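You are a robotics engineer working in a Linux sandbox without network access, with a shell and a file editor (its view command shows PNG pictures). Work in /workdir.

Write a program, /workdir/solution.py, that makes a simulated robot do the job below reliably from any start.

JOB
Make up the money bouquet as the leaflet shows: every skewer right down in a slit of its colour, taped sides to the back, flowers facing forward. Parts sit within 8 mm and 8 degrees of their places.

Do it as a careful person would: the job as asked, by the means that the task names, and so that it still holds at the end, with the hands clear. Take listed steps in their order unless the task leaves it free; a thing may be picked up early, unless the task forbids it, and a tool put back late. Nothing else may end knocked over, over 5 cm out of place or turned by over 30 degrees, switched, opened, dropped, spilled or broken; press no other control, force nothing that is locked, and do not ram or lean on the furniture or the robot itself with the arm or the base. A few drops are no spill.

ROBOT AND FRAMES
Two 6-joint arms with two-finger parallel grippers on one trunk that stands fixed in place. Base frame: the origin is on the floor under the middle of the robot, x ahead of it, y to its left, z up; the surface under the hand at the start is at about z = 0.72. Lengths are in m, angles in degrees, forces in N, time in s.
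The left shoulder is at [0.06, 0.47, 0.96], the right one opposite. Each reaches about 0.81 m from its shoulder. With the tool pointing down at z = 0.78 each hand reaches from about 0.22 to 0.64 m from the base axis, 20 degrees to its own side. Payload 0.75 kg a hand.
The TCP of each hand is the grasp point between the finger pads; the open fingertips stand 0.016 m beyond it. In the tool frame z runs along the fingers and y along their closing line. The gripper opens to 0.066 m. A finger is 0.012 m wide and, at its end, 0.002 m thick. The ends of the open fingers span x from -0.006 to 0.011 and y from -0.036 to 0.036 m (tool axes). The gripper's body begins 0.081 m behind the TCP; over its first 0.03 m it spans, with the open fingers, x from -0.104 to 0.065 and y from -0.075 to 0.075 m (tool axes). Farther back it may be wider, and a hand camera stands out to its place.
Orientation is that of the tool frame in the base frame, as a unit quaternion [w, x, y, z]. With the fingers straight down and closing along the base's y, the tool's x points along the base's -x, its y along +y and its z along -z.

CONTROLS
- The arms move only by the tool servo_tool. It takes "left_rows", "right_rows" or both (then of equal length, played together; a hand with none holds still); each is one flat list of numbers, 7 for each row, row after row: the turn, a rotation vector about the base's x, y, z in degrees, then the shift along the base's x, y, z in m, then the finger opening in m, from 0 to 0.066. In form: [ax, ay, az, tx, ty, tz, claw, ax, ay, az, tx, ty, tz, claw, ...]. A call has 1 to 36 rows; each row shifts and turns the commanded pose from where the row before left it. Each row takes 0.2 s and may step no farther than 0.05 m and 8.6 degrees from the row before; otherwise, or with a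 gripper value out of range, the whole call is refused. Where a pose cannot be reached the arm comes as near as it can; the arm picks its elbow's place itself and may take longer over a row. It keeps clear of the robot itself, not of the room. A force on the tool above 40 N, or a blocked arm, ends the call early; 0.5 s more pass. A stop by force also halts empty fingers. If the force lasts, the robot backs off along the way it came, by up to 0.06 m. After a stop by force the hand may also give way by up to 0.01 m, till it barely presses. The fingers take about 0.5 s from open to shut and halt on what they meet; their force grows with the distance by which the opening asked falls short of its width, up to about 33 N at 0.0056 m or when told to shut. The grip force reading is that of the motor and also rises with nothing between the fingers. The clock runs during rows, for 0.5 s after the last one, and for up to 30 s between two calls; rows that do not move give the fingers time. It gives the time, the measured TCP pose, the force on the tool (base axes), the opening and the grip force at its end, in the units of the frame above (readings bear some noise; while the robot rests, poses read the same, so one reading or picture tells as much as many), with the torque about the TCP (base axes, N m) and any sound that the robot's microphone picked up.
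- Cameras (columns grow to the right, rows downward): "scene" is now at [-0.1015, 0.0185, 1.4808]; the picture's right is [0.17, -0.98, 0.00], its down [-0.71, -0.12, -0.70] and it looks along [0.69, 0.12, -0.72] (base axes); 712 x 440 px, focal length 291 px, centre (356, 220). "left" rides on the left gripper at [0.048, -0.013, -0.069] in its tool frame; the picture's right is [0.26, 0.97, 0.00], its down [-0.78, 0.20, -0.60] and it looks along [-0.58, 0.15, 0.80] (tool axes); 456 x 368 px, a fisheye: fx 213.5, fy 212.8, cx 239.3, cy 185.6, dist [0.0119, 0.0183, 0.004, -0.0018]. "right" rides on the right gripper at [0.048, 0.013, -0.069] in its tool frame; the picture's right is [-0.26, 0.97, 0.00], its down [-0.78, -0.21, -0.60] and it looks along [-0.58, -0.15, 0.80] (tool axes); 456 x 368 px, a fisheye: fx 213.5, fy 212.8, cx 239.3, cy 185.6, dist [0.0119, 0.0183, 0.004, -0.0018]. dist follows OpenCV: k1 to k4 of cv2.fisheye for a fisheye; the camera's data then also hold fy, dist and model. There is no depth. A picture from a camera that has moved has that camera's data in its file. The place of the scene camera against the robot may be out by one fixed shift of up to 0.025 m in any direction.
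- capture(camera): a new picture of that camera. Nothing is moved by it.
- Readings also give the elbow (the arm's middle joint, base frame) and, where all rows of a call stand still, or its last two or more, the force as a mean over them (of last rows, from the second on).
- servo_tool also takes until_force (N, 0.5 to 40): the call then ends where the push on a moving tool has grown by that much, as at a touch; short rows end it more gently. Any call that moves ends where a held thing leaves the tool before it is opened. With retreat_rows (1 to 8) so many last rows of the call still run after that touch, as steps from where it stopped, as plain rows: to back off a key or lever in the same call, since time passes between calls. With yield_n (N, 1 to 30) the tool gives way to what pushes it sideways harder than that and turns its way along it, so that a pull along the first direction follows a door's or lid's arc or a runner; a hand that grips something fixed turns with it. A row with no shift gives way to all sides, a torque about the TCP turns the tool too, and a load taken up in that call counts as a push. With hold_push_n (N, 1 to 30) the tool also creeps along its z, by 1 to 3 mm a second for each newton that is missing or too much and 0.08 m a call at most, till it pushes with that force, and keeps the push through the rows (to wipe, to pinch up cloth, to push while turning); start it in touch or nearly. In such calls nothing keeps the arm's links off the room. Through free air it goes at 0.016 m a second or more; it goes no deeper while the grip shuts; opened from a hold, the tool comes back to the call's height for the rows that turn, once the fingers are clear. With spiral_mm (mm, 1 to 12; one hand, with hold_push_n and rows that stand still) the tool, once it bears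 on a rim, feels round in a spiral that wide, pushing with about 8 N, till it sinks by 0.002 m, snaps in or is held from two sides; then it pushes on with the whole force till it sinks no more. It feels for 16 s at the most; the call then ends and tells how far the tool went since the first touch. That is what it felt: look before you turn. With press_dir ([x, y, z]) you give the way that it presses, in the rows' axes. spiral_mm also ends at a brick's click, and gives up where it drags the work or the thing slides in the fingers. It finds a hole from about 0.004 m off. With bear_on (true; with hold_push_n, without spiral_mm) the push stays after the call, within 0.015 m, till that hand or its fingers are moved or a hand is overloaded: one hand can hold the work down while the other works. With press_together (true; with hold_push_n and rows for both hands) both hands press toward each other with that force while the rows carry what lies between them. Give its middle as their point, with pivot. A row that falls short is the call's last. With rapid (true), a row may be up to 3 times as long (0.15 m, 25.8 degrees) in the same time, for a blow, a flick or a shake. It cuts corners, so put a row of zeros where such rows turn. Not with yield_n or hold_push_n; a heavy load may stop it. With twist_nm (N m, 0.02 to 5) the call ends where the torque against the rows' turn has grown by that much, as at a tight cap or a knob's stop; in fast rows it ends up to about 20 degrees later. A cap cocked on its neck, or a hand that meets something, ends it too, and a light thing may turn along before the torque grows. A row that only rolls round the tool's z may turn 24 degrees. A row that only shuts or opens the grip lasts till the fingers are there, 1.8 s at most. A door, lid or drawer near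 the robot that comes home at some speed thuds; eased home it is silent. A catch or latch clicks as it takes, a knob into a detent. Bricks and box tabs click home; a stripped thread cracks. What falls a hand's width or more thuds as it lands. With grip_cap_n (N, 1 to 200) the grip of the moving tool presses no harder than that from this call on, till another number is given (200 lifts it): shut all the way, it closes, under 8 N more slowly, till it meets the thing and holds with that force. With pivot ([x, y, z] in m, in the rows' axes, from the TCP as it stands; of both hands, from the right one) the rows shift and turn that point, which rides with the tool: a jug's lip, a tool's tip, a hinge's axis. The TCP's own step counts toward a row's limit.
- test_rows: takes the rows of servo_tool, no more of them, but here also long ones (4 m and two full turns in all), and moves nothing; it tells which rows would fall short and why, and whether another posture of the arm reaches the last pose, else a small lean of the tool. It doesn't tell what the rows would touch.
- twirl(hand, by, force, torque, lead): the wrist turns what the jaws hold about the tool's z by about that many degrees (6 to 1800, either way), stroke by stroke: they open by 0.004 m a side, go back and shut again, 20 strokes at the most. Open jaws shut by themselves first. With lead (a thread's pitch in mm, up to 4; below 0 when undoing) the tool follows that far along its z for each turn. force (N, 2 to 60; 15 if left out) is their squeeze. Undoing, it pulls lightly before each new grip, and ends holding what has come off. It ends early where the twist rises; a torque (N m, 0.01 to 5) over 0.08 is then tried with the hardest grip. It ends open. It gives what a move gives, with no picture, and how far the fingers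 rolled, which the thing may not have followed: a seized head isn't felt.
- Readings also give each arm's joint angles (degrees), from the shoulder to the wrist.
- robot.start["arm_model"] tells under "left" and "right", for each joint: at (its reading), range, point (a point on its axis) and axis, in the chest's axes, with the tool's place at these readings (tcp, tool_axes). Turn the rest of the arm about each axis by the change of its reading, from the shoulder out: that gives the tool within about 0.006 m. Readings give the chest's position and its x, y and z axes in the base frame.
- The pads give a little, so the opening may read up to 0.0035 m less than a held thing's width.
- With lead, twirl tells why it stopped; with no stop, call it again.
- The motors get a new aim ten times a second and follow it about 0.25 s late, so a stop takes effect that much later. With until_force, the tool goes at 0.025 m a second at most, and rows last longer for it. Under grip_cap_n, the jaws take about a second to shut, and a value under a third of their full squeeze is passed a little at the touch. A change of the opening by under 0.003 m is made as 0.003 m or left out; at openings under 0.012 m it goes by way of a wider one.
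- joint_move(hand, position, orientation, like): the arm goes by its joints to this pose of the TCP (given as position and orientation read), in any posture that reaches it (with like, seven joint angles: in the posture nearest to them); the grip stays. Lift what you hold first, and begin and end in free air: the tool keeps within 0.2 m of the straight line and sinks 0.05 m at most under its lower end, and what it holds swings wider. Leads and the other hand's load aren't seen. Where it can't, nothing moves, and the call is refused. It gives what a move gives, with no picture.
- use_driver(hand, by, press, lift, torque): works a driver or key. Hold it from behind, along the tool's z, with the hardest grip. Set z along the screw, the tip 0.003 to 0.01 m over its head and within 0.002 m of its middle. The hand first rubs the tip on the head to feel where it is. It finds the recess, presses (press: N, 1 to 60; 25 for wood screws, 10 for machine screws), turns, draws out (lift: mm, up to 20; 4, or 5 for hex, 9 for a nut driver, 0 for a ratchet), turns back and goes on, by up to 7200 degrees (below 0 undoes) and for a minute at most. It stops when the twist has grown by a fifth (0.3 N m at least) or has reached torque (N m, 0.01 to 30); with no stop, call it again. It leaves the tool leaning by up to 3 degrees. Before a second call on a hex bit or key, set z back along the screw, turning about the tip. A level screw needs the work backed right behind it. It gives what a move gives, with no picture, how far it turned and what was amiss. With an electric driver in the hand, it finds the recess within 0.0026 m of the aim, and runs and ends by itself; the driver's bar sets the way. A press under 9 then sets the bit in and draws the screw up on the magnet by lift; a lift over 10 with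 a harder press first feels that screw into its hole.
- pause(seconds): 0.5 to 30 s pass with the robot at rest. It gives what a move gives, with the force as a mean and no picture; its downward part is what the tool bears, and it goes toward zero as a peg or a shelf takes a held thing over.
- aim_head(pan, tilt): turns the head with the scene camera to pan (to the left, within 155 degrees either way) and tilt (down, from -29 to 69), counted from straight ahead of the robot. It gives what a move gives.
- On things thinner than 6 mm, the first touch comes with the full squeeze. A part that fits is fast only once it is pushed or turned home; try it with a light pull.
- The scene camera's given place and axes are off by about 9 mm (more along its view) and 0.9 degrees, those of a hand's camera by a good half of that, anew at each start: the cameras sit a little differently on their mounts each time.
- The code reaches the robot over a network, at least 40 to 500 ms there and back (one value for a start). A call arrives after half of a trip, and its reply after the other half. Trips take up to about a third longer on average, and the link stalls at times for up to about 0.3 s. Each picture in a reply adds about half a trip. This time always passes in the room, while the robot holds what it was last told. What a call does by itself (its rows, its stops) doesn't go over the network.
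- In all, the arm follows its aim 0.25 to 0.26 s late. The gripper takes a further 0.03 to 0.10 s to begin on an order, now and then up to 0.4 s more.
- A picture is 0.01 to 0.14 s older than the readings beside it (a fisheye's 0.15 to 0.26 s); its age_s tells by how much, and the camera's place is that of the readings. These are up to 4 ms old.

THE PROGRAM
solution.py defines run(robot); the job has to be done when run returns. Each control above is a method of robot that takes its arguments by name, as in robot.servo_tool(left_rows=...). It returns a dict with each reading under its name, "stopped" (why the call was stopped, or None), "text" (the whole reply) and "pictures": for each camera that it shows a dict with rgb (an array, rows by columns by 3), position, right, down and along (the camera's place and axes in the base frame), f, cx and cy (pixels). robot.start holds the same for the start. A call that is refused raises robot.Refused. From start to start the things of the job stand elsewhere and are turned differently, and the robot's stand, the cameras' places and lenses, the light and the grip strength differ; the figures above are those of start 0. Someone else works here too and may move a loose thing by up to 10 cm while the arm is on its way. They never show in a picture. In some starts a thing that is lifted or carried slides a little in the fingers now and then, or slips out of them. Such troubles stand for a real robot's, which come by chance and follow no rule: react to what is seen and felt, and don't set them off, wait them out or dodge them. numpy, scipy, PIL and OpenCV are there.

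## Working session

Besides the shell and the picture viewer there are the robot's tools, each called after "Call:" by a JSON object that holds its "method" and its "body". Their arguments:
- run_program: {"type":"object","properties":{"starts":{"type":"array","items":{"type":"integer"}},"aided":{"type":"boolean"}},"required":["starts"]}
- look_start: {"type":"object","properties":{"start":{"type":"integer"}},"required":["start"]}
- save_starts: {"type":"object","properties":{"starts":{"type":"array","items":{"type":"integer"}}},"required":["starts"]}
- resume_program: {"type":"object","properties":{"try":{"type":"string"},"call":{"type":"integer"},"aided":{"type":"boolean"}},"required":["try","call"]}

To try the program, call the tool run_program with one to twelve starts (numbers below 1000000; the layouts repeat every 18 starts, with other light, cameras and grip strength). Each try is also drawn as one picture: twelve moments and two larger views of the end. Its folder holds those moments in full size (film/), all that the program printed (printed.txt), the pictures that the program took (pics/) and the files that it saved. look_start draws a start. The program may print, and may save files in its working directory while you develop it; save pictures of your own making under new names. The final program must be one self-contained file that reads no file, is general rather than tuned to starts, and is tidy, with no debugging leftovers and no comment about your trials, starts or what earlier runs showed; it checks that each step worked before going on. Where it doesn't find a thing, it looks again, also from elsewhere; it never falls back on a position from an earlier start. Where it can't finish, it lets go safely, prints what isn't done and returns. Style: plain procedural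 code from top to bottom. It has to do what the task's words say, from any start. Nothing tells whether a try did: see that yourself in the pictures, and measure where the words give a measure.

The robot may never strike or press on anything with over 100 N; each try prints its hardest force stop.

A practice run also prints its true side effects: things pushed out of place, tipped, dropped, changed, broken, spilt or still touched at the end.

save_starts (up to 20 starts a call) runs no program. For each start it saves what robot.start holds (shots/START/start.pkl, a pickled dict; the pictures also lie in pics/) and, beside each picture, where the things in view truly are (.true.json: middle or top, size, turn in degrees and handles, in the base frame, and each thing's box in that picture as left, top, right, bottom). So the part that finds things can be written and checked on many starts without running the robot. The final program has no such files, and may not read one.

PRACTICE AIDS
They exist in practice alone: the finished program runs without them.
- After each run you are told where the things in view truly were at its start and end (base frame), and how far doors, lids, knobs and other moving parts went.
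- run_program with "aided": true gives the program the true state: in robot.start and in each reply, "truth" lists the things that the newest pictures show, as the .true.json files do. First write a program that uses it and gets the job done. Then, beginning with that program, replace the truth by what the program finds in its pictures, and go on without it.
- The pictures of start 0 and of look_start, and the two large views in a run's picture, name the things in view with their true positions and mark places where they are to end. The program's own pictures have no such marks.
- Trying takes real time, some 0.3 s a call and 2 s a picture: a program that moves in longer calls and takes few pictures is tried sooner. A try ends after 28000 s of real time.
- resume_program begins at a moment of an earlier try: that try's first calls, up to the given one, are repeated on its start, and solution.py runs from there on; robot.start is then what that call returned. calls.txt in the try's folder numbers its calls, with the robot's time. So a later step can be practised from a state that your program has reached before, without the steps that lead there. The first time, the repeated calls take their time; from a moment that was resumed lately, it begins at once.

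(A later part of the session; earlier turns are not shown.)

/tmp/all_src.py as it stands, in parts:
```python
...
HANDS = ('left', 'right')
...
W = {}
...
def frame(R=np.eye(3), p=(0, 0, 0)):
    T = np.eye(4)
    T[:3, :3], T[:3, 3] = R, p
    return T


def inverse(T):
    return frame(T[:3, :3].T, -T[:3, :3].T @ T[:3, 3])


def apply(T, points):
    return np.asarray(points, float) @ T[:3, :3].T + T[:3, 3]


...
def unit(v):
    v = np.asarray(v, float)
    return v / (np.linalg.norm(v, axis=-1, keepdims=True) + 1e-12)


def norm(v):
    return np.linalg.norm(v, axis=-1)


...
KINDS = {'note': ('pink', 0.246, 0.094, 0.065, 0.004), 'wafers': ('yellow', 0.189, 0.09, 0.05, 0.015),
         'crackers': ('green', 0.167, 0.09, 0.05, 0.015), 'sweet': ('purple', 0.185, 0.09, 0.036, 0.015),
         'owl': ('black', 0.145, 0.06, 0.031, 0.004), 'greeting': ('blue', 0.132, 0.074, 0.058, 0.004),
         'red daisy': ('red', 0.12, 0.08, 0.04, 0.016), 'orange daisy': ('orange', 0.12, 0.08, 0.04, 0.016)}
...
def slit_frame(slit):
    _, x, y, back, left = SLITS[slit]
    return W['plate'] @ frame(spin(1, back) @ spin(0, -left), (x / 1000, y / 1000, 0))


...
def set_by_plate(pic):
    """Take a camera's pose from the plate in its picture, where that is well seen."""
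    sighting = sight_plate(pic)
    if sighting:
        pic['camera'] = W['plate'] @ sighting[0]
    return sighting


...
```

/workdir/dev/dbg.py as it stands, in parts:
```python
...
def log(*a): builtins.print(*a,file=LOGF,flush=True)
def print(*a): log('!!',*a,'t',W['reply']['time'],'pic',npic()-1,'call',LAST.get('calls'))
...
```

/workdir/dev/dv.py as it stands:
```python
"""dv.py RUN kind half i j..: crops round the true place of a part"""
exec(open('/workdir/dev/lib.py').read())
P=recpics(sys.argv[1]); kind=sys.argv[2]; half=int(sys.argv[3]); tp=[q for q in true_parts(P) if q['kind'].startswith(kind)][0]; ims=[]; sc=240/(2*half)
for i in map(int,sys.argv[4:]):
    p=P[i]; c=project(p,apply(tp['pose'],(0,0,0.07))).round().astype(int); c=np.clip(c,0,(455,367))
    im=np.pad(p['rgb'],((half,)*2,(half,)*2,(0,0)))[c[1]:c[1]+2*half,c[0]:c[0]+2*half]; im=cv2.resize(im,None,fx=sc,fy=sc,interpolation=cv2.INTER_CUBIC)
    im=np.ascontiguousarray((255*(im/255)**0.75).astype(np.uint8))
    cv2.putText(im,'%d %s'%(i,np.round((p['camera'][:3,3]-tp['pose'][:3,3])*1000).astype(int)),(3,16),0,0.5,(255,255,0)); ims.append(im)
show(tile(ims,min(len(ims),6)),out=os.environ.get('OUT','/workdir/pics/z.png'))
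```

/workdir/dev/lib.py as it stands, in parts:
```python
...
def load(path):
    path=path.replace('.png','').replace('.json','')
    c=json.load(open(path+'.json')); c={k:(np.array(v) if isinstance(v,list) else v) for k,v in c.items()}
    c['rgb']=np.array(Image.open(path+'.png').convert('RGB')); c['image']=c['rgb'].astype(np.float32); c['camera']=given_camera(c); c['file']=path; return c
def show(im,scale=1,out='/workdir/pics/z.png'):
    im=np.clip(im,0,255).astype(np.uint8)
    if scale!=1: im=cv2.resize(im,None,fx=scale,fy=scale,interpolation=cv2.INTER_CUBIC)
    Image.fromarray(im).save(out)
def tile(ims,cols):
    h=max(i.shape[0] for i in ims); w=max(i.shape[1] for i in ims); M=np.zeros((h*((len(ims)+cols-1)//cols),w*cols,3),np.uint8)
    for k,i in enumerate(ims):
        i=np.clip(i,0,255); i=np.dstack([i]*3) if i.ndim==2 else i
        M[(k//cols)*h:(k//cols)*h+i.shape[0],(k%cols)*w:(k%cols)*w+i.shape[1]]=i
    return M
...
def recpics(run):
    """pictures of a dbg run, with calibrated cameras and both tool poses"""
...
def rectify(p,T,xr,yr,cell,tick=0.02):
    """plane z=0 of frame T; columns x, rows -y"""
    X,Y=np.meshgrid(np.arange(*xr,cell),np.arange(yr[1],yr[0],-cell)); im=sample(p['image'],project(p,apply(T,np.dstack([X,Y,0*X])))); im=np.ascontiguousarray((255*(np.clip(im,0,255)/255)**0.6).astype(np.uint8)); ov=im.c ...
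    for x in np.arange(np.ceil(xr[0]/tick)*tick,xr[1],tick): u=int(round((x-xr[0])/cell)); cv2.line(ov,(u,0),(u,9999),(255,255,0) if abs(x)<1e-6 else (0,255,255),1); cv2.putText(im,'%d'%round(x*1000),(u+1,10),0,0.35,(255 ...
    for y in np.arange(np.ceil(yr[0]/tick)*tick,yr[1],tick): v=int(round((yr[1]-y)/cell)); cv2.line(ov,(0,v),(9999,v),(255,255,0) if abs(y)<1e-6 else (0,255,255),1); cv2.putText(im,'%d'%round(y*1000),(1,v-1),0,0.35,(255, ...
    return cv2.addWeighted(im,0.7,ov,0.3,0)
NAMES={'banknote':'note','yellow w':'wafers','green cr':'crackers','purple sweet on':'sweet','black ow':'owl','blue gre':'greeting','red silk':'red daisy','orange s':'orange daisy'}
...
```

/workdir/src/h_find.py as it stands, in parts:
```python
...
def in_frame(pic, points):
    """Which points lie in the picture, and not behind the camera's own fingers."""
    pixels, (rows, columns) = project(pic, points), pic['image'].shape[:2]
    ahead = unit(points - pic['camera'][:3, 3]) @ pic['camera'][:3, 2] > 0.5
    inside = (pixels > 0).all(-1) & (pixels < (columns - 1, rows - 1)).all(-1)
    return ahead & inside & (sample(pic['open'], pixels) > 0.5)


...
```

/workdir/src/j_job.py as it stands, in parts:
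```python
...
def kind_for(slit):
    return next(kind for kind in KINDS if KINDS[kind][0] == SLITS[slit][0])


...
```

```bash
cd /workdir; cat dev/lg.sh; sed -n '/CHECK.*slit 8/,/CHECK.*slit 9/p' runs/031_start1/log.txt | cut -c1-330 | head -30
```

```text
#!/bin/bash
# lg.sh RUN from to : log between slits, shortened
awk -v a="slit $2 t" -v b="slit $3 t" 'index($0,"CHECK")&&index($0,b){exit} index($0,"CHECK")&&index($0,a){p=1} p' /workdir/runs/$1/log.txt | grep -v "^  jm\|^  add" | sed 's/np.float64//; s/true-est/Δ/; s/\[ */[/g; s/  */ /g; s/; the commanded pose is now the measured one//' | uniq | cut -c1-${4:-200}
CHECK 938 slit 8 t 1841.4 real 1405 cpu 93 pic 129
  examine r True pic 129-130 rot [ 0.2 -0.5] tip [1.6 0.4 0. ] sd 0.6 6.0 22 true-est [ 0.9 -0.9  1.5] tilt 1/1 yaw -90
 PICK owl ('right', np.float64(3.8), 'face(s125,a90,f)')
  grip r 0.0 25.6
  slide to 18: -15 -1 14 20 aside [1.  0.7]
 PUT r face(s125,a90,u) call 960
  examine l True pic 131-132 rot [-0.7 -0.6] tip [ 0.8 -2.5  1. ] sd 0.3 1.0 23 true-est [3.2 0.1 0.6] tilt 20/21 yaw -86
  examine l True pic 133-134 rot [0.5 0.3] tip [0.7 1.2 1.7] sd 0.3 1.1 23 true-est [ 3.6  0.5 -2. ] tilt 19/20 yaw -87
  enter True [ 0.   0.7 11.2] [ 6.6  4.6 10.6] [2.9 1.2 7.5] [ 0.2 -0.4  5.2] [0.6 0.5 4.1] [-0.4  0.3  1. ] [-0.2  1.  -1.4] [-1.1  1.1 -5.4] [-1.4  0.8 -8.2] call 980
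  slide to -17: -11 -11 aside [2.7 1. ]
  in_mouth False call 982 
  slide to 16: -2 6 13 17 aside [1.7 2. ]
  home r [2.6 4.3 5.3]
  examine l True pic 135-136 rot [0.3 1.1] tip [-2.8 -0.1  0. ] sd 0.4 2.0 22 true-est [ 2.4  0.3 -1.9] tilt 19/21 yaw -88
STOPPED 1933.4 servo_tool stopped in row 1 (right hand): the force on the tool passed its limit at 45 N (the readings are from after the stop); the commanded pose is now the measured one [] call 1007
!! black slit: the hand met something t 1934.2 pic 136 call 1008
 PUT r face(s125,a90,u) call 1008
  examine l True pic 137-138 rot [ 0.3 -2.2] tip [2.4 3.1 5.5] sd 0.5 1.0 23 true-est [ 7.8 -1.5 -5.7] tilt 23/23 yaw -87
  home r [2.9 2.  8. ]
  examine l True pic 139-140 rot [2.  0.5] tip [-2.8  1.9  0.1] sd 0.5 2.0 22 true-est [ 8.4  0.8 -5.3] tilt 22/24 yaw -88
STOPPED 1969.6 servo_tool stopped in row 1 (right hand): the force on the tool passed its limit at 41 N (the readings are from after the stop); the commanded pose is now the measured one [] call 1033
!! black slit: the hand met something t 1970.4 pic 140 call 1034
 PUT r face(s125,a92,u) call 1034
  examine l True pic 141-142 rot [-0.7  0.3] tip [-1.2 -0.2 -2.9] sd 0.4 1.0 23 true-est [ 8.2 -0.7 -2.7] tilt 19/20 yaw -87
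STOPPED 1995.0 servo_tool stopped in row 5 (right hand): the force on the tool passed its limit at 41 N (the readings are from after the stop); the commanded pose is now the measured one [] call 1044
!! black slit: the hand met something t 1995.8 pic 142 call 1045
 PUT r face(s125,a92,u) call 1045
  examine l True pic 143-145 143x rot [-14.2   0.7] tip [  3.2 -34.6  -0.8] sd 0.8 1.0 33 true-est [1.7 4.1 0.9] tilt 19/19 yaw -92
  home r [-10.1  21.9   6.9]
  examine l True pic 146-148 146x rot [-0.5  1. ] tip [ 0.6  0.8 -0. ] sd 0.7 2.0 22 true-est [  0.8 -12.2  -0.4] tilt 20/24 yaw -89
```

```bash
cd /workdir; cat dev/pv.py dev/zoom.py; python3 dev/pv.py 031_start1 133 134 135 136 137 138
```

```text
"""pv.py RUN scale i j k..: pictures with the believed parts/slits drawn in"""
exec(open('/workdir/dev/lib.py').read())
P=recpics(sys.argv[1]); sc=float(sys.argv[2]); ims=[]
run=glob.glob(f'/workdir/runs/{sys.argv[1]}*')[0]; REC,w=pickle.load(open(run+'/rec.pkl','rb')); cams={r[1]:r[2] for r in REC if r[0]=='find'}
for i in map(int,sys.argv[3:]):
    p=P[i]; p['camera']=cams.get(i,p['camera']); im=big(p,sc); im=np.ascontiguousarray((255*(im/255)**0.75).astype(np.uint8)); e=p['extra']
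    if e.get('plate') is not None: dots(im,project(p,apply(e['plate'],[(x/1000,y/1000,0) for _,x,y,_,_ in SLITS])),(255,255,255),sc)
    for q in e['parts'] or []:
        T=p['tools'][q['hand']]@q['hold'] if q['hand'] else q['pose']; X=apply(T,[(0,0,s) for s in np.arange(0,KINDS[q['kind']][2]+1e-4,0.01)])
        if (X[0]-p['camera'][:3,3])@p['camera'][:3,2]>0: dots(im,project(p,X),(255,0,0) if q['hand'] else (0,255,0),sc)
    cv2.putText(im,str(i)+p['name'][0],(3,16),0,0.6,(255,255,0)); ims.append(im)
show(tile(ims,min(len(ims),max(1,int(1900/ims[0].shape[1])))))
"""zoom.py RUN slit half i j k..: crops round a slit"""
exec(open('/workdir/dev/lib.py').read())
P=recpics(sys.argv[1]); slit=int(sys.argv[2]); half=int(sys.argv[3]); ims=[]; sc=300//(2*half)
run=glob.glob(f'/workdir/runs/{sys.argv[1]}*')[0]; REC,w=pickle.load(open(run+'/rec.pkl','rb')); cams={r[1]:r[2] for r in REC if r[0]=='find'}
for i in map(int,sys.argv[4:]):
    p=P[i]; p['camera']=cams.get(i,p['camera']); e=p['extra']; W['plate']=e['plate']; S=slit_frame(slit); c=project(p,apply(S,(0,0,0.008))).round().astype(int)
    im=big(p,sc); im=np.ascontiguousarray((255*(im/255)**0.75).astype(np.uint8)); dots(im,project(p,S[:3,3]),(255,255,255),sc)
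    for q in e['parts'] or []:
        if q['hand']: dots(im,project(p,apply(p['tools'][q['hand']]@q['hold'],[(0,0,s) for s in np.arange(0,0.05,0.01)])),(255,0,0),sc)
    im=np.pad(im,((half*sc,)*2,(half*sc,)*2,(0,0)))[c[1]*sc:(c[1]+2*half)*sc,c[0]*sc:(c[0]+2*half)*sc].copy()
    cv2.putText(im,'%d %s'%(i,np.round(apply(inverse(S),p['camera'][:3,3])*1000).astype(int)),(3,16),0,0.5,(255,255,0)); ims.append(im)
show(tile(ims,min(len(ims),6)))Traceback (most recent call last):
  File "/workdir/dev/pv.py", line 6, in <module>
    p=P[i]; p['camera']=cams.get(i,p['camera']); im=big(p,sc); im=np.ascontiguousarray((255*(im/255)**0.75).astype(np.uint8)); e=p['extra']
                                                    ~~~^^^^^^
  File "<string>", line 24, in big
cv2.error: OpenCV(4.12.0) /io/opencv/modules/core/src/alloc.cpp:73: error: (-4:Insufficient memory) Failed to allocate 8905067136 bytes in function 'OutOfMemoryError'
```

View /workdir/pics/z.png

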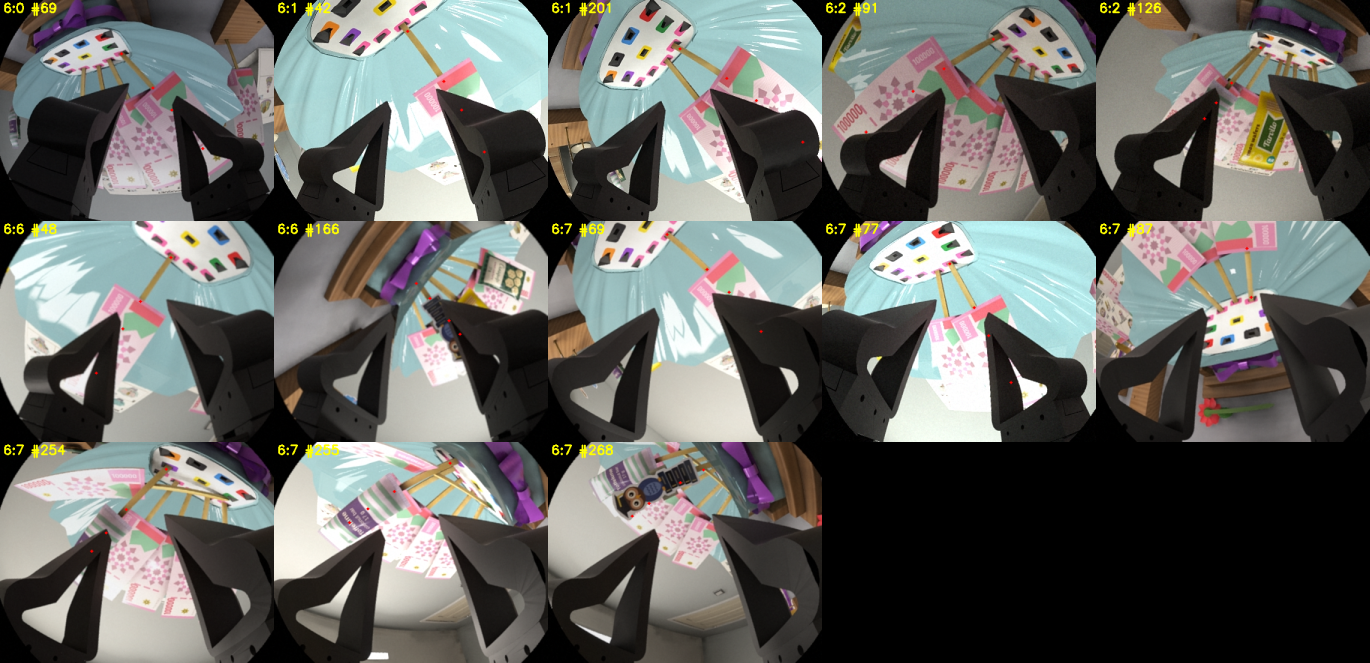

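```bash
cd /workdir; sed -i "s#run=glob.glob(f'/workdir/runs/{sys.argv\[1\]}\*')\[0\]#run=(glob.glob(f'/workdir/runs/{sys.argv[1]}') or glob.glob(f'/workdir/runs/{sys.argv[1]}*'))[0]#" dev/pv.py dev/zoom.py dev/dv.py; python3 dev/pv.py 031_start1 1.3 133 134 135 136 137 138
```

```text
(no output)
```

View /workdir/pics/z.png

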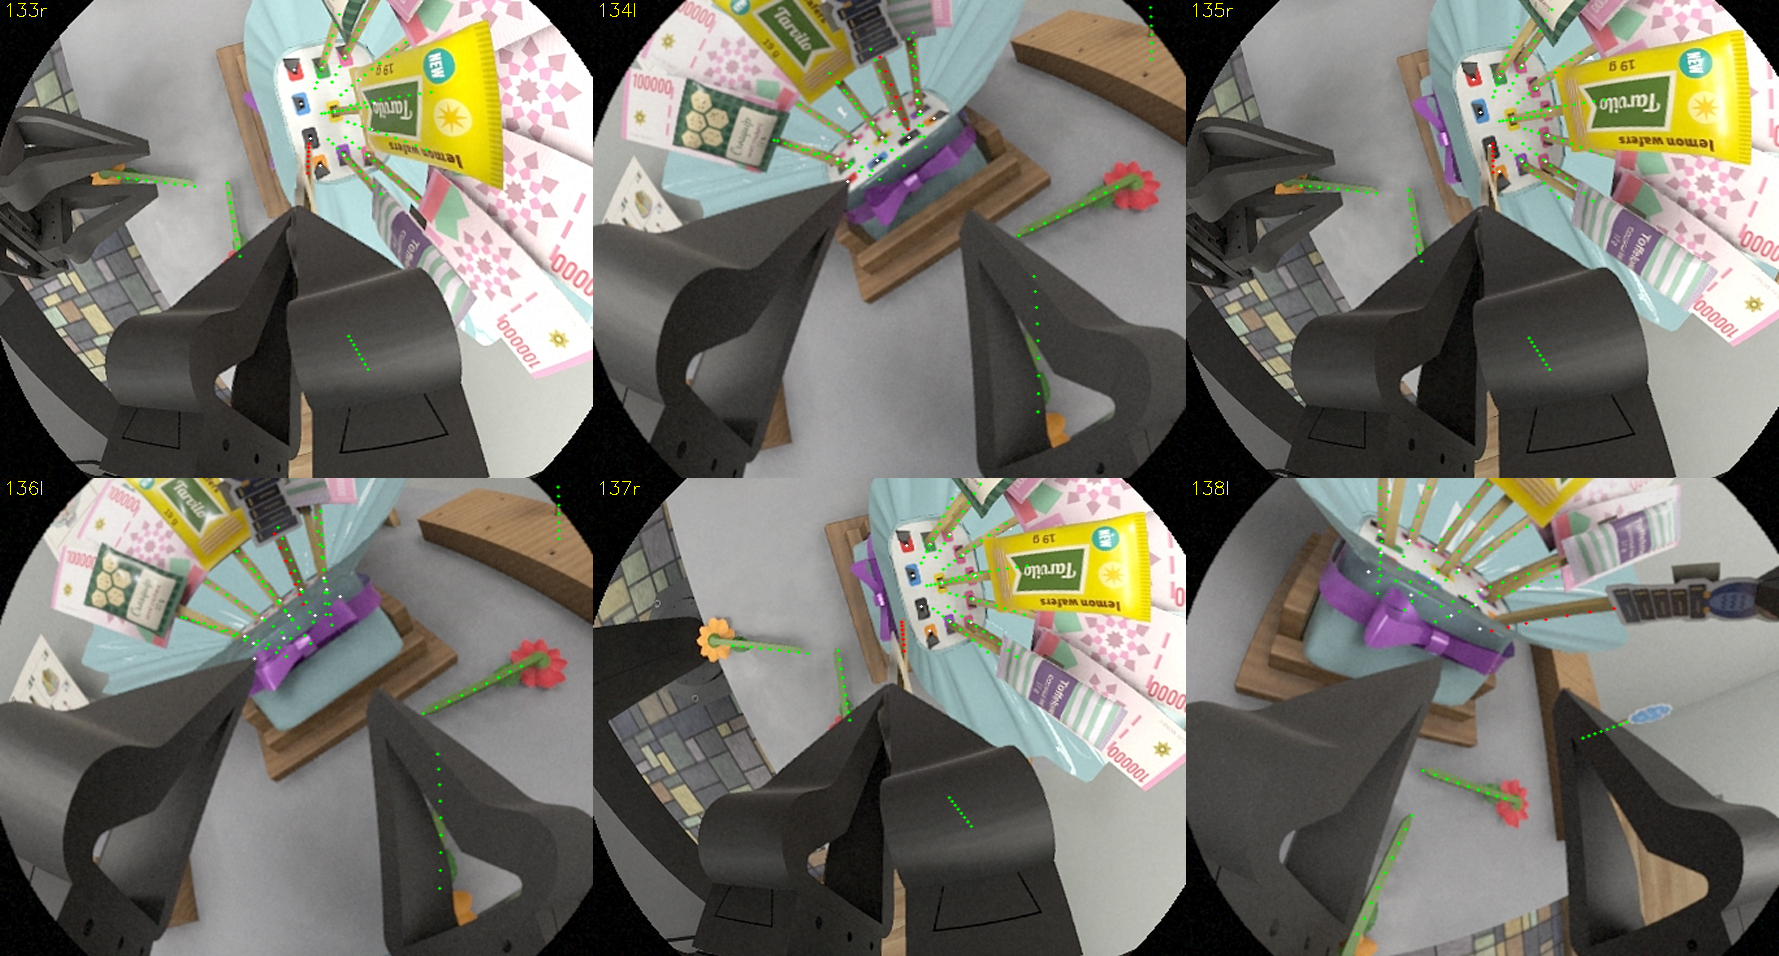

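```bash
cd /workdir; cat > dev/w6.py <<'EOF'
exec(open('/workdir/dev/lib.py').read())
rows={}
for s in (0,1,2,6,8,9,11):
    REC,w=pickle.load(open(f'/workdir/runs/031_start{s}/rec.pkl','rb')); pics=[r for r in REC if r[0]=='pic']
    foot=[t for r in pics for t in r[4]['truth'] or [] if t['name'].startswith('wrapped')][0]['centre']
    for t in pics[-1][4]['truth']:
        k=next((v for k,v in NAMES.items() if t['name'].startswith(k) and 'carton' not in t['name']),None)
        if k:
            c=(np.array(t['centre'])-(foot[0]-0.049,foot[1],0.797))*1000
            if c[2]>0: rows.setdefault((k,int(round(c[1]/45)) if k=='note' else 0),[]).append([*c,t['tilt'],t['yaw']])
            last=t
print(last)
W['plate']=np.eye(4)
for (k,i),r in rows.items():
    slit={0:0,1:1,-1:2,2:3,-2:4}[i] if k=='note' else [s for s in range(12) if kind_for(s)==k][0]
    _,L,b,w,th=KINDS[k]; S=slit_frame(slit); c=apply(S,(0.0012-th/2,0,L/2-0.033))*1000
    print(slit,k,len(r),np.median(r,0),'tilts',[x[3] for x in r],'model',c,'%.1f'%np.degrees(np.arccos(S[2,2])),'yaw %.1f'%(np.degrees(np.arctan2(-S[1,1],-S[0,1]))))
EOF
OPENBLAS_NUM_THREADS=1 python3 dev/w6.py; for s in 0 2 3 4 5 6 7 8 9 10 11; do echo == $s; dev/lg.sh 031_start$s 8 9 250 | grep -m3 "enter\|slide to -17\|slide to -3"; done
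```

```text
{'name': 'orange silk daisy', 'centre': [0.503, -0.135, 0.815], 'size': [0.04, 0.016, 0.12], 'yaw': -78.0, 'tilt': 41, 'foot_top_z': [0.756, 0.875]}
0 note 7 [ 56.  -1.  88.  13. -90.] tilts [13, 13, 13, 13, 13, 13, 13] model [56.4   0.   87.52] 14.0 yaw -90.0
1 note 7 [ 48.  47.  84.  20. -87.] tilts [20, 20, 20, 20, 20, 20, 20] model [45.79 45.15 84.84] 19.8 yaw -86.6
2 note 7 [ 48. -45.  84.  20. -93.] tilts [20, 20, 20, 20, 20, 20, 20] model [ 45.79 -45.15  84.84] 19.8 yaw -93.4
3 note 7 [ 39.  89.  75.  33. -83.] tilts [33, 33, 33, 33, 33, 33, 33] model [34.96 87.1  76.54] 31.9 yaw -83.4
4 note 7 [ 39. -88.  75.  33. -97.] tilts [33, 33, 33, 33, 33, 33, 33] model [ 34.96 -87.1   76.54] 31.9 yaw -96.6
5 wafers 7 [ -5.  -1.  62.   1. -90.] tilts [1, 1, 1, 1, 1, 1, 1] model [-6.3  0.  61.5] 0.0 yaw -90.0
6 crackers 7 [ -5.  57.  46.  24. -90.] tilts [24, 24, 24, 24, 24, 24, 24] model [-7.45 54.92 46.82] 22.0 yaw -90.0
7 sweet 7 [ -5. -58.  55.  22. -90.] tilts [22, 22, 22, 22, 22, 22, 22] model [ -7.45 -58.29  55.17] 22.0 yaw -90.0
9 greeting 7 [-33.  17.  31.  18. -92.] tilts [18, 18, 18, 18, 18, 18, 18] model [-35.2   15.35  30.97] 18.9 yaw -91.9
8 owl 7 [-34. -26.  36.  23. -85.] tilts [23, 23, 23, 23, 23, 23, 23] model [-37.86 -21.99  36.65] 20.9 yaw -87.1
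10 red daisy 6 [ -33.   56.   19.   39. -101.] tilts [39, 39, 39, 39, 39, 102] model [-35.45  54.72  18.79] 39.5 yaw -102.3
11 orange daisy 7 [-33. -55.  18.  41. -78.] tilts [41, 41, 41, 41, 41, 41, 41] model [-35.45 -54.72  18.79] 39.5 yaw -77.7
== 0
 enter True [-0.1 -0.2 9.6] [3.2 -0.5 6.8] [1.8 -0.1 4.7] [0.9 1.3 3.4] [1.5 0.9 4.6] [-0.1 -0.8 3.5] [-1.2 -1.2 -0.8] [-1.9 -0.3 -3.4] [-1.4 0.3 -6. ] [-1.9 -0.2 -8.6] call 1056
 slide to -17: -11 -11 aside [1.9 3. ]
 enter True [-0.5 2.3 9.2] [-1.4 -0.3 5.5] [-0.8 -0.8 3.8] [-0.9 -1.3 1.2] [-0.8 -1.1 -1. ] [-0.1 -0.3 -4.3] [0. 0.5 -7.1] call 1072
== 2
 enter True [-1. 2.2 6.8] [0.9 3.5 5.3] [0.6 1.5 3.8] [-0.3 0.3 3.7] [2.3 -1.1 1.1] [1.4 -2. -0.9] [0.4 -1.8 -3.5] [-3.6 0.1 -7.2] call 1061
 slide to -17: -16 aside [-3.3 1.1]
 slide to -38: -17 -18 -18 -19 -19 -21 -21 aside [4.5 2.6]
== 3
 enter True [0.5 1.2 9.1] [-2.4 -0.6 6.2] [-3.8 -2.5 2.5] [-0.7 -0.3 1.6] [-1.1 -0.1 -0.8] [-1.1 0.4 -3.1] [-0.8 0.7 -6.1] call 944
 slide to -17: -11 -11 aside [2.4 1.6]
 enter False [-3.1 4.8 8. ] [1.9 7. 7.3] [-0.9 7.2 7.2] [-1.9 4.7 4.4] [-0.9 2.4 3. ] [-2. 1.2 2.3] [-0.4 -1.7 2. ] [-1.8 -4.6 1.7] [0.1 -6.1 2.1] [-0.9 -5.8 1.5] [0.8 -4.8 1.3] [0.4 -3.2 3.4] [0.2 -2.3 4.3] [0.1 -2.4 3.9] [0.5 -2.4 3.6] [0.6 -2.3 3.
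== 4
 enter False [0.7 -0.3 10.9] [1.3 -2.2 9.3] [-1. -2.4 4.8] [-1.7 -3. 2.4] [-1.5 -2.2 0.7] [-0.4 -1.3 1.8] [-0.6 -0.9 -0.3] [-0.6 -0.8 -1.6] [0.2 0.1 -1.8] [3.4 1.9 -2. ] call 1230
 enter False [1.5 -0.3 6.7] [1. -0.4 4.7] [2.2 0.9 4.5] [2.4 1. 4.5] [2.6 1. 3.4] [1.3 0.4 3.1] [0.4 -0.3 3.5] [-1.3 -0.7 -0.6] [-1.7 -1. -0.9] [-1.5 -1. -1.2] [0.2 0.8 -1.8] call 1250
 enter False [-2.4 -0.8 6.1] [2.7 1.3 6.1] [4. 2.5 4.8] [0.3 -0.3 1.5] [-1.1 -0.3 -1.8] [-1.1 0. -2.6] [0. 1.4 -3.1] [1.2 2.6 -3.5] call 1273
== 5
 enter True [-1.8 -0.4 9.8] [-0.1 0.5 9.3] [0.7 -0.1 5.5] [1.9 0.5 4.6] [1.7 -0.5 2.6] [0.1 -1.4 1.3] [-0.2 0.1 2.4] [-1.4 -1.5 0.7] [-1.4 -0.3 -2. ] [-1.9 -0.3 -4.3] [-2.1 -0.1 -7.8] call 1088
 slide to -17: -10 -11 aside [3.3 4.3]
 enter True [1.3 2.4 11. ] [1.6 1. 10.7] [2.1 0.9 10.6] [3.8 3.6 10.4] [3.1 0.7 10. ] [4. 1.9 9.8] [3. 1.1 9.6] [2.4 -0.7 6.1] [0.3 -2.6 1.9] [-0.5 -1.4 1.6] [-1.9 -0.4 -0.2] [-2.7 -0.1 -2.4] [-3.6 0.5 -5.9] [-3.7 1.4 -9.3] call 1113
== 6
 enter True [-0.4 -0.8 9.1] [2.7 -3.6 6.6] [-0.2 -0.2 3.9] [-0.1 0.1 1.1] [-0.9 -0.1 -2.7] [-0.3 0.7 -5.6] [-0.6 1.6 -8.7] call 1059
 slide to -17: -11 -12 aside [2.3 2.2]
 enter False [3.8 0.4 11. ] [6.1 0.2 9.6] [3.3 0.5 8.2] [-0. 2. 5.7] [-0.9 1.9 4.2] [-1.2 0.8 3.3] [-0.5 0. 3. ] [-1. 0.5 1.3] [-0.7 1. -1.8] [-0.6 1. -3.6] [0.3 1.2 -3.8] [1.8 1.6 -4.4] call 1084
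== 7
 enter True [-0.4 0.4 9.8] [3.1 -3.2 4.2] [0.6 -0.6 4. ] [-0.1 -1. 0.9] [-1. -1.5 -1.5] [-1. -0.8 -4.8] [-0.3 -0. -7.1] call 840
 slide to -17: -12 -12 aside [1.9 2. ]
 enter False [3.8 4.2 13.8] [3.8 4.1 13.7] [3. 4. 14.1] [2.3 4. 14.3] [1.7 4.1 14.2] [2.6 2.8 14.1] [1.9 1.9 13.9] [2.1 1.7 13.6] [2.2 1.8 13.6] [2.6 1.7 13.6] [2.9 1.9 13.3] [3.3 1.9 13.3] [3.9 1.8 13.2] [4.1 1.8 13. ] [4.1 1.8 12.8] [4.3 1.7 12. ] 
== 8
 enter True [-2. -3.1 3.4] [-1.1 -0.2 2.6] [-1.6 -1.8 0.9] [-0.9 -0.9 2. ] [-0.5 -0.2 2.3] [-1.2 -0.2 0.5] [-1. -0.4 -1.3] [-0.7 0.2 -5.3] [-0.3 0.6 -7.7] call 899
 slide to -17: -11 -11 aside [0.1 3.4]
 enter True [1.4 3.3 7.1] [0.8 1.5 3.2] [1.5 1. 6.4] [1. 1.1 4.4] [-0.1 -0.1 3.4] [1.1 0.1 2.4] [0.2 -1.1 1.6] [1.3 1.4 -1.4] [0.5 1.6 -4.6] [0.4 0.9 -7.2] call 919
== 9
 enter True [-1.3 -1.5 9.2] [5.8 4.3 9.5] [2.1 1.2 6.3] [0.3 -0.3 3.9] [-1.2 -0.7 0. ] [-1.9 -0.8 -2.9] [-1.3 -1.2 -6. ] call 887
 slide to -17: -13 -13 aside [1. -0.5]
 slide to -38: -13 -14 -13 -14 -14 -15 -15 aside [7.6 1.3]
== 10
 enter True [0.2 0.5 7. ] [-1.3 -3. 3.2] [-0.9 -2.7 1.9] [0.2 -1.6 3. ] [-0.3 -0.7 2.9] [-0.7 -0.6 0.6] [-0.9 -0.4 -1.5] [-0.3 0.5 -4.4] [-0.4 1.4 -6.9] call 834
 slide to -17: -10 -10 -10 -10 -11 aside [0.4 6.5]
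== 11
 enter True [1.6 -1.4 8.3] [-1.4 -4. 4.4] [-2.6 -2.2 2.3] [-0.4 -0.9 2.2] [-0.7 -0.4 -0.1] [-1.2 -0.2 -2.8] [-1.1 0.7 -5.4] [-0.8 1.2 -8.2] call 1193
 slide to -17: -10 -11 aside [3.1 1.7]
 enter False [-1.6 5. 11.1] [4. 5.3 10. ] [1.4 3.4 9.4] [0.9 3.6 9.4] [1.5 3.2 9.2] [2.1 3.4 8.9] [1. 3.1 8.7] [1.8 2.3 5.1] [0.8 -0.4 2.1] [0.5 -0.5 1.7] [0.6 -0.2 1.7] call 1216
```

```bash
cd /workdir; cat > dev/w7.py <<'EOF'
import re,glob,sys,numpy as np
R={}
for run in glob.glob(f'/workdir/runs/{sys.argv[1]}*'):
    slit=-1
    for l in open(run+'/log.txt'):
        w=l.split()
        if w and w[0]=='CHECK' and w[2]=='slit': slit=int(w[3])
        m=re.match(r'  depth . ([\d.]+) pic \d+ rot \[(.*?)\] tip \[(.*?)\]',l)
        if m and float(m[1])>30: R.setdefault(slit,[]).append([float(x) for x in (m[2]+' '+m[3]).split()])
for s in sorted(R): r=np.array(R[s]); print(s,len(r),'more left %.1f sd %.1f'%(-np.median(r[:,0]),r[:,0].std()),'y at mouth %.1f'%np.median(r[:,3]-33*np.radians(r[:,0])), 'rot y %.1f'%np.median(r[:,1]))
EOF
python3 dev/w7.py 031; for s in 0 4 5; do echo == $s; dev/lg.sh 031_start$s 3 4 300 | head -24| grep -v "home\|grip"; done
```

```text
0 12 more left -0.0 sd 0.6 y at mouth -0.0 rot y 0.0
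1 12 more left -0.0 sd 0.1 y at mouth 0.5 rot y 0.0
2 12 more left -0.0 sd 0.1 y at mouth -0.4 rot y 0.0
3 12 more left 0.3 sd 0.2 y at mouth 0.4 rot y 0.0
4 12 more left -0.5 sd 0.2 y at mouth -0.4 rot y 0.1
5 12 more left -0.2 sd 1.1 y at mouth -0.4 rot y 0.0
6 11 more left 1.3 sd 0.7 y at mouth 0.4 rot y 0.2
7 12 more left -0.0 sd 1.5 y at mouth -0.1 rot y 0.0
8 7 more left -0.8 sd 0.5 y at mouth -0.8 rot y 0.0
9 7 more left 1.8 sd 1.5 y at mouth 0.8 rot y -0.4
10 5 more left -0.0 sd 0.0 y at mouth 0.2 rot y 0.0
11 7 more left -0.2 sd 0.5 y at mouth -0.2 rot y -0.1
== 0
CHECK 372 slit 3 t 867.2 real 606 cpu 45 pic 58
 examine l True pic 58-59 rot [0.2 -1.1] tip [0.8 -2.2 -0. ] sd 0.5 6.0 22 Δ [2.2 1. 2.1] tilt 1/1 yaw -90
 PICK note ('left', (1.6), 'front(s49,p35,u)')
 slide to 18: -25 -23 -15 -6 3 13 18 aside [0.9 1.3]
 PUT l front(s49,p35,u) call 399
 examine r True pic 60-61 rot [-0.9 -2.6] tip [7.6 0.2 -0.7] sd 0.5 1.0 33 Δ [-0.2 -2. 2.3] tilt 31/32 yaw -85
 examine r True pic 62-63 rot [-0. 0.2] tip [-0.2 -0.1 0.3] sd 0.5 0.8 33 Δ [-0.7 -2.7 1.9] tilt 30/32 yaw -85
 enter False [0.3 0.2 10.7] [0.4 -1. 7.5] [1. -0.5 4.3] [1.1 -2.1 3.8] [0.1 -1.4 3.3] [0.1 -0.2 3.1] [0. -0.1 1.5] [0.1 1.5 -0.4] [0.9 0.6 -1.5] [2.2 -0.4 -1.6] call 421
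 slide to 16: 5 12 14 13 aside [-2.2 3.6]
 examine r True pic 64-65 rot [-0. 0.2] tip [0.1 0.2 -0. ] sd 0.5 0.8 33 Δ [-0.3 -3.3 2. ] tilt 30/32 yaw -85
 enter False [0.5 1.5 10.1] [0.8 -1.3 9.5] [-0.4 -2.7 6.4] [0.4 -0.7 3.7] [0.9 1.1 1.4] [0.7 1.4 -0.8] [1.3 0.5 -1.6] [1.9 -0.5 -1.8] call 437
 slide to 16: 10 14 17 aside [0.1 -3.5]
 examine r True pic 66-67 rot [0.4 0.2] tip [-0.5 0.2 -0.1] sd 0.5 0.9 33 Δ [-0.3 -2.7 2.5] tilt 30/32 yaw -86
 enter True [-0.2 1.3 10.1] [0.3 0.5 7. ] [-0.6 -0.1 3.3] [-0.2 -0. 0.6] [-0. -0. -2.3] [0.6 -0.9 -5.5] [0.6 -1.6 -8. ] call 452
 slide to -17: -8 -8 -8 -8 -8 -9 -8 aside [9.6 -1.3]
 in_mouth False call 459 
 slide to 16: 5 15 aside [-2.2 -5.5]
 examine r True pic 68-70 rot [-0.1 6.6] tip [-7.9 -0.7 0. ] sd 0.4 0.8 323 Δ [3.9 -1.6 1.1] tilt 35/35 yaw -85
 enter False [-8.6 1.5 5.6] [-2.7 -2.5 5.2] [-2.3 -0.8 2.1] [-2.2 1.1 0. ] [-1.2 2.5 1. ] [-0.1 -0.1 2.6] [-0.2 -0.2 1.8] [0.2 1.5 -0.8] [1.1 1.1 -1.8] [1.7 0.6 -1.8] call 481
 slide to 16: 12 17 aside [1. -3.]
 examine r True pic 71-72 rot [0. 1.9] tip [-0.4 -0.3 0.7] sd 0.5 0.7 33 Δ [1.8 -2.4 1.2] tilt 32/33 yaw -84
== 4
CHECK 387 slit 3 t 884.0 real 616 cpu 50 pic 61
 examine l True pic 61-62 rot [0.1 -0.1] tip [-10. -7.2 -0. ] sd 0.7 6.0 22 Δ [11.2 1.5 2. ] tilt 1/0 yaw -90
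 PICK note ('left', (1.3), 'front(s49,p40,u)')
STOPPED 933.7 servo_tool stopped in row 5 (left hand): the held thing left the tool [] call 409
!! pink slit: it has slipped out of the fingers t 938.0 pic 62 call 412
 examine l True pic 63-64 rot [0.9 -0.9] tip [25.1 -4. 0.1] sd 0.7 6.0 22 Δ [-4.3 2.6 -10.3] tilt 1/1 yaw -90
 PICK note ('left', (2.2), 'edge(s42,p40,f)')
!! pink slit: the fingers closed on nothing t 974.1 pic 64 call 433
 examine l True pic 65-66 rot [0.6 0.3] tip [-11.7 4.3 0.1] sd 0.6 6.0 22 Δ [7.8 -0.5 -10.3] tilt 2/2 yaw -90
 PICK note ('left', (3.1), 'face(s226,a165,u) > face(s151,a-0,u) > front(s49,p35,u)')
 slide to 18: -16 -1 13 21 aside [2. -0.5]
 PASS l face(s226,a165,u) > face(s151,a-0,u) call 452
 examine r True pic 67-70 67x rot [-0.9 2.4] tip [-13.4 9.9 -11.2] sd 0.4 1.1 223 Δ [4.6 -2.9 0.1] tilt 14/14 yaw -106
 PASS r face(s151,a0,u) > front(s49,p35,u) call 482
 examine l True pic 71-73 71x rot [1.9 -0.8] tip [-0.3 -1.6 2.2] sd 0.5 0.7 33 Δ [5.6 3.8 -2.3] tilt 21/21 yaw -102
 PUT l front(s49,p35,u) call 510
 examine r True pic 74-75 rot [-0.8 1.9] tip [-0.1 -1.8 -0.7] sd 0.4 0.6 33 Δ [3.2 1.5 -2.5] tilt 34/34 yaw -82
 examine r True pic 76-77 rot [-0. 0.6] tip [0.7 -0. -0.1] sd 0.4 0.6 33 Δ [1.2 0.6 -1.4] tilt 32/32 yaw -82
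 enter False [1.5 0.5 9.3] [1.1 -2.1 7.2] [0.5 -1.7 4.1] [0.2 -2.1 3.8] [0.3 -1.8 3.5] [0.5 -0.9 3.4] [1.2 1.1 2. ] [1.4 1. 1.7] [2.3 -0.2 0.8] call 536
== 5
CHECK 361 slit 3 t 747.9 real 543 cpu 42 pic 58
 examine l True pic 58-59 rot [-0.1 -0.9] tip [1.3 0.1 0. ] sd 0.7 6.0 22 Δ [6.4 1.4 2. ] tilt 1/1 yaw -90
 PICK note ('left', (1.6), 'front(s49,p35,u)')
 slide to 18: -19 -8 1 13 14 aside [-1. 1.6]
 PUT l front(s49,p35,u) call 385
 examine r True pic 60-61 rot [0.2 -1.5] tip [4.1 -0.2 0.8] sd 0.8 0.9 33 Δ [3.8 -0.5 0.1] tilt 31/31 yaw -83
 examine r True pic 62-63 rot [-0. -0.] tip [0.4 0.2 -0.3] sd 0.6 0.6 33 Δ [2.9 -0.4 -0.1] tilt 32/32 yaw -83
 enter False [0.4 -0.5 8.1] [0.7 0. 6.9] [-0.5 0.4 2. ] [0.2 1.9 -0.2] [0.9 0.7 -1.2] [2.5 0.2 -1.5] [4.3 0.1 -2. ] call 405
 slide to 16: 7 13 14 aside [-2.1 1.2]
 examine r True pic 64-65 rot [0.7 1.4] tip [-2.4 0.3 -0.4] sd 0.7 0.9 33 Δ [7.9 0.4 -0.7] tilt 33/32 yaw -84
 enter False [-1.7 0.2 8.4] [1.4 -5. 9. ] [-0.2 0.6 5.9] [-0.8 0.3 4.8] [-1. 2.8 0.2] [1.2 0.9 -1.8] [1.7 0.1 -2.4] [3. -0.2 -2.5] call 421
 slide to 16: 8 13 14 aside [0.8 -2.8]
 examine r True pic 66-67 rot [0.2 1.1] tip [-0.5 0.1 -0.4] sd 0.7 1.0 33 Δ [8.6 0.1 -0.7] tilt 34/32 yaw -85
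 enter False [-1.1 1.1 4.8] [1.4 -0.7 5.3] [1. -1.3 3.5] [1.3 -1. 3.7] [1.1 -0.2 3.6] [-0.3 0.6 2.7] [-0.9 1.5 2. ] [-1.5 2. -1.5] [-0.8 1.2 -2.2] [0.3 0. -3. ] call 441
 slide to 16: 10 16 aside [-1.2 -0.9]
 examine r True pic 68-69 rot [-0.1 0.7] tip [-0.6 0.1 0.5] sd 0.6 0.8 33 Δ [7. -0.3 -0.1] tilt 33/32 yaw -85
 enter False [-0.3 -0.9 9.1] [3.2 -2.9 8.9] [2.8 -1.8 8. ] [-1.4 -3.1 4.1] [-1.4 -2. 3.1] [-1.2 -0.9 1.6] [1.1 1.5 3.1] [0.8 1.9 2.8] [0.7 1.5 3.4] [-0.7 2.8 0.4] [-0.3 2.1 -0.5] [0.9 0.9 -1.5] [2.4 0.7 -1.9] call 462
 slide to 16: 8 14 15 aside [-1.5 -1.9]
 examine r True pic 70-71 rot [-0.1 1.1] tip [-1.6 -0.3 -0.1] sd 0.7 0.8 33 Δ [8.8 -0.3 -0.9] tilt 34/33 yaw -85
 enter True [-1.5 0.6 7.1] [0.5 0.5 5.1] [0.1 -0. 4.3] [0.8 1.5 0.2] [0.3 -0.7 -2.8] [0.3 -0.9 -5.7] [0.4 -2.1 -8.1] call 478
 slide to -17: -10 -11 aside [5.1 -1.3]
```

```bash
cd /workdir; cat > dev/w8.py <<'EOF'
"""w8.py slit RUN..: rectified views of a seated part in the slit's y-z plane"""
exec(open('/workdir/dev/lib.py').read())
slit=int(sys.argv[1]); ims=[]
for run in sys.argv[2:]:
    P=recpics(run); good=[]
    for i,p in enumerate(P):
        e=p['extra']
        if p['name'] in HANDS and any(q['slit']==slit and q['sunk']>0.03 and not q['hand'] for q in e['parts'] or []):
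            W['plate']=e['plate']; S=slit_frame(slit); eye=apply(inverse(S),p['camera'][:3,3]); X=apply(S,[(0,0,0),(0,0,0.05),(0,0,0.1)])
            if in_frame(p,X).all(): good.append((-unit(eye-(0,0,0.04))[0]-norm(eye),i))
    for _,i in sorted(good)[::-1][:2]:
        p=P[i]; W['plate']=p['extra']['plate']; set_by_plate(p); S=slit_frame(slit)@frame(np.array([(0,0,-1),(-1,0,0),(0,1,0.)]))
        ims.append(rectify(p,S,(-0.04,0.04),(-0.015,0.125),0.0003)); print(run,i,(apply(inverse(slit_frame(slit)),p['camera'][:3,3])*1000).round())
show(tile(ims,6))
EOF
OPENBLAS_NUM_THREADS=1 python3 dev/w8.py 8 031_start8 031_start9 031_start2
```

```text
031_start8 134 [-107.   33.   86.]
031_start8 138 [-152.   63.   93.]
031_start9 160 [-145.  -19.  100.]
031_start9 139 [-93. -26. 169.]
031_start2 197 [-139.  -30.  107.]
031_start2 175 [-141.   80.  153.]
```

View /workdir/pics/z.png

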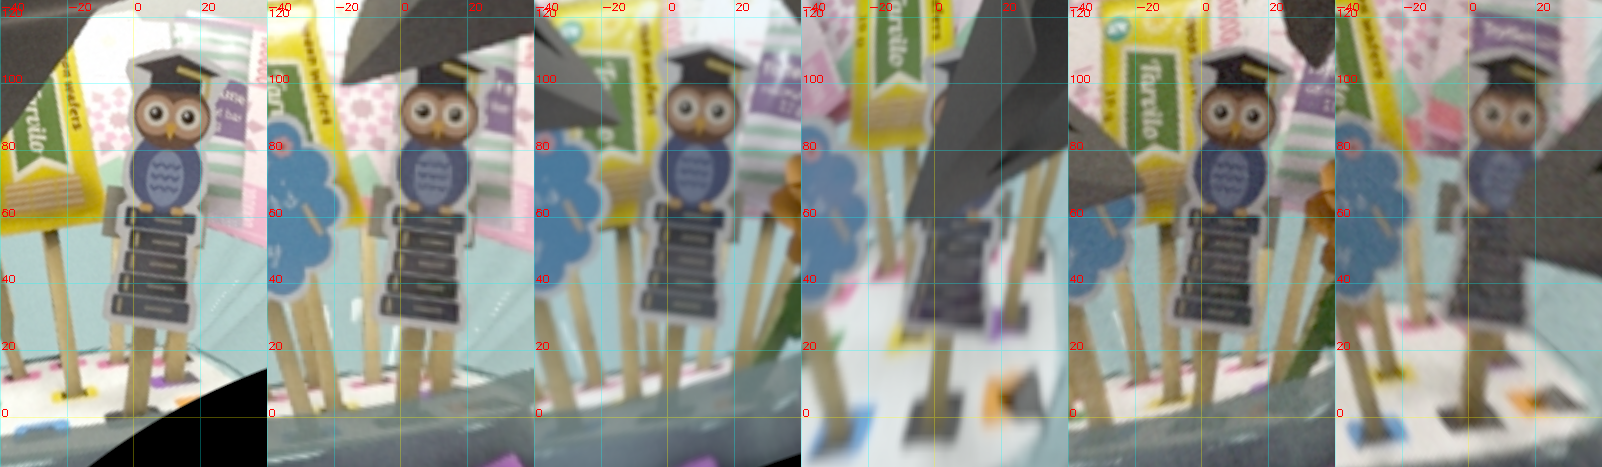

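```bash
cd /workdir; cat > dev/w9.py <<'EOF'
import re,glob,sys,numpy as np
R={}
for run in sorted(glob.glob(f'/workdir/runs/{sys.argv[1]}*')):
    slit=-1; L=open(run+'/log.txt').read().split('\n')
    for i,l in enumerate(L):
        w=l.split()
        if w and w[0]=='CHECK' and w[2]=='slit': slit=int(w[3])
        if w and w[0]=='PUT': hand=w[1]
        if w and w[0]=='enter' and slit<8:
            t=np.array([[float(x) for x in m.split()] for m in re.findall(r'\[(.*?)\]',l)])
            k=np.argmax(t[:,2]<0) if (t[:,2]<0).any() else len(t)-1
            a=t[k-1]+(t[k]-t[k-1])*np.clip(t[k-1,2]/max(t[k-1,2]-t[k,2],1e-3),0,1)
            ok='+' if w[1]=='True' and 'True' in L[i+2] else '~' if w[1]=='True' else '-'
            R.setdefault((slit,hand),[]).append('%s%s(%.1f,%.1f)'%(run.split('start')[1],ok,*a[:2]))
for s in sorted(R): print(s,*R[s])
EOF
python3 dev/w9.py 031; OPENBLAS_NUM_THREADS=1 python3 dev/w8.py 9 031_start8 031_start9 031_start2 >/dev/null; cp pics/z.png pics/z1.png; python3 dev/zoom.py 031_start0 3 24 62 63 64 65 66 67 68 69 70 71 72; python3 -c "
from PIL import Image
a,b=Image.open('pics/z1.png'),Image.open('pics/z.png'); m=Image.new('RGB',(max(a.width,b.width),a.height+b.height)); m.paste(a,(0,0)); m.paste(b,(0,a.height)); m.save('pics/z.png')"
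```

```text
(0, 'l') 0+(0.9,-0.9) 2+(-0.9,0.0) 5+(0.6,0.4) 8-(-0.2,-0.4) 8+(1.0,0.9) 9+(0.6,-0.1)
(0, 'r') 1-(0.6,0.1) 1+(-0.5,0.3) 10+(-0.1,-0.1) 11-(1.4,1.3) 11-(0.5,0.7) 11-(0.3,0.6) 11-(1.0,0.2) 11+(-0.5,0.3) 3+(-0.7,-1.6) 4+(-0.9,-1.2) 6+(1.1,-1.2) 7+(-0.4,0.7)
(1, 'l') 0+(-0.1,-0.1) 10+(-0.2,0.6) 2+(0.0,-0.3) 4+(0.0,0.8) 5+(-0.5,0.7) 6-(-3.2,0.2) 6+(-0.3,1.2) 7+(-0.6,0.3) 8+(0.2,0.2) 9+(-0.2,0.9)
(1, 'r') 1-(-1.0,1.7) 1-(0.1,-0.3) 1-(-1.2,1.3) 1-(-0.7,0.7) 1+(-0.6,0.1) 11-(0.5,-0.7) 11-(-0.6,0.2) 11-(-0.4,-0.1) 11-(1.2,-0.3) 3+(0.1,0.1)
(2, 'l') 2+(-0.1,0.7) 8+(-1.0,-0.4) 9-(1.9,0.9)
(2, 'r') 0+(-0.1,-0.7) 1+(-0.7,-1.0) 10+(-0.6,-0.3) 11+(-0.3,-0.2) 3+(-0.3,-1.3) 4+(0.2,-0.6) 5+(0.5,0.4) 6+(-0.2,0.1) 7+(0.8,0.4)
(3, 'l') 0-(0.1,1.2) 0-(0.8,1.3) 0~(-0.2,0.0) 0-(0.1,1.0) 0~(-0.3,0.9) 0-(-0.2,0.3) 0~(0.0,0.2) 0+(-0.1,-1.2) 1+(-0.4,0.3) 10+(-0.0,-0.7) 11-(0.5,1.9) 11~(0.4,0.3) 11+(-0.3,0.9) 2-(0.4,0.4) 2+(-0.7,-0.9) 3+(-0.5,-0.3) 4-(2.3,-0.2) 4-(0.9,-1.4) 4-(0.6,-0.5) 4-(-0.5,0.2) 4-(1.6,0.9) 4-(-0.2,-0.8) 4~(0.2,0.7) 4-(-0.4,-0.3) 4-(0.3,-0.3) 4+(-0.3,0.5) 5-(0.1,1.8) 5-(-0.8,2.6) 5-(-1.2,1.8) 5-(-0.5,2.5) 5~(0.8,1.4) 5~(-0.7,0.5) 5-(-4.2,-3.8) 5-(0.1,-2.2) 5-(0.6,0.5) 5+(-0.0,-0.1) 6-(1.4,1.5) 6-(-3.3,-2.9) 6+(-4.2,-2.7) 7+(-0.8,0.6) 8-(0.8,-1.0) 8+(0.7,-0.2) 9-(0.6,-0.2) 9-(1.4,0.8) 9+(0.1,0.2)
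(4, 'r') 0-(0.5,-0.8) 0+(-0.5,-0.9) 1+(-0.5,1.0) 10+(-0.1,-0.6) 11-(0.6,0.9) 11-(-0.5,-1.3) 11~(-0.2,0.2) 11-(-0.7,-0.8) 11~(0.4,-0.5) 11+(-0.1,0.1) 2+(0.9,-0.6) 3-(0.2,-0.3) 3-(-0.1,-0.3) 3+(-0.5,0.1) 4-(-0.6,-1.2) 4+(-0.9,-0.9) 5-(0.1,-0.1) 5-(0.8,-0.5) 5-(0.6,0.3) 5-(0.7,0.2) 5+(0.3,0.6) 6-(1.3,-0.7) 6-(0.2,-1.3) 6-(0.0,-0.3) 6-(0.0,0.0) 6~(-0.6,-0.7) 6+(-0.4,-0.3) 7+(0.0,-0.0) 8+(-0.3,-0.7) 9+(-0.3,-0.2)
(5, 'l') 0-(-0.3,-1.0) 0+(-0.8,-1.1) 2+(0.2,-0.0) 4+(-0.6,0.2) 5+(-0.2,-0.9) 7+(-0.6,-0.4) 8+(-0.6,-0.7) 9+(-0.3,-0.7)
(5, 'r') 1+(-0.2,0.0) 10+(-1.4,-1.3) 11~(-0.7,1.7) 11+(0.3,0.1) 3+(-0.3,-0.7) 6+(0.4,0.2)
(6, 'l') 0+(-0.2,0.0) 1+(-0.4,0.2) 10+(-0.2,-0.9) 11+(-0.1,0.5) 2+(0.5,-0.6) 3+(-0.2,1.6) 4+(0.1,-0.1) 5+(1.1,-0.6) 6+(-0.0,0.2) 7+(-0.4,0.2) 8+(-0.3,-1.6) 9+(-0.4,0.2)
(7, 'l') 0+(0.7,0.5) 2+(0.5,0.6) 5+(0.0,1.5) 8+(0.3,-0.0) 9+(-0.5,-0.0)
(7, 'r') 1+(0.1,1.3) 10+(-0.1,0.5) 11+(0.3,0.8) 3+(0.3,-1.4) 4-(1.5,0.2) 4+(0.0,-2.3) 6+(-0.7,-0.7) 7+(-0.1,-0.7)
```

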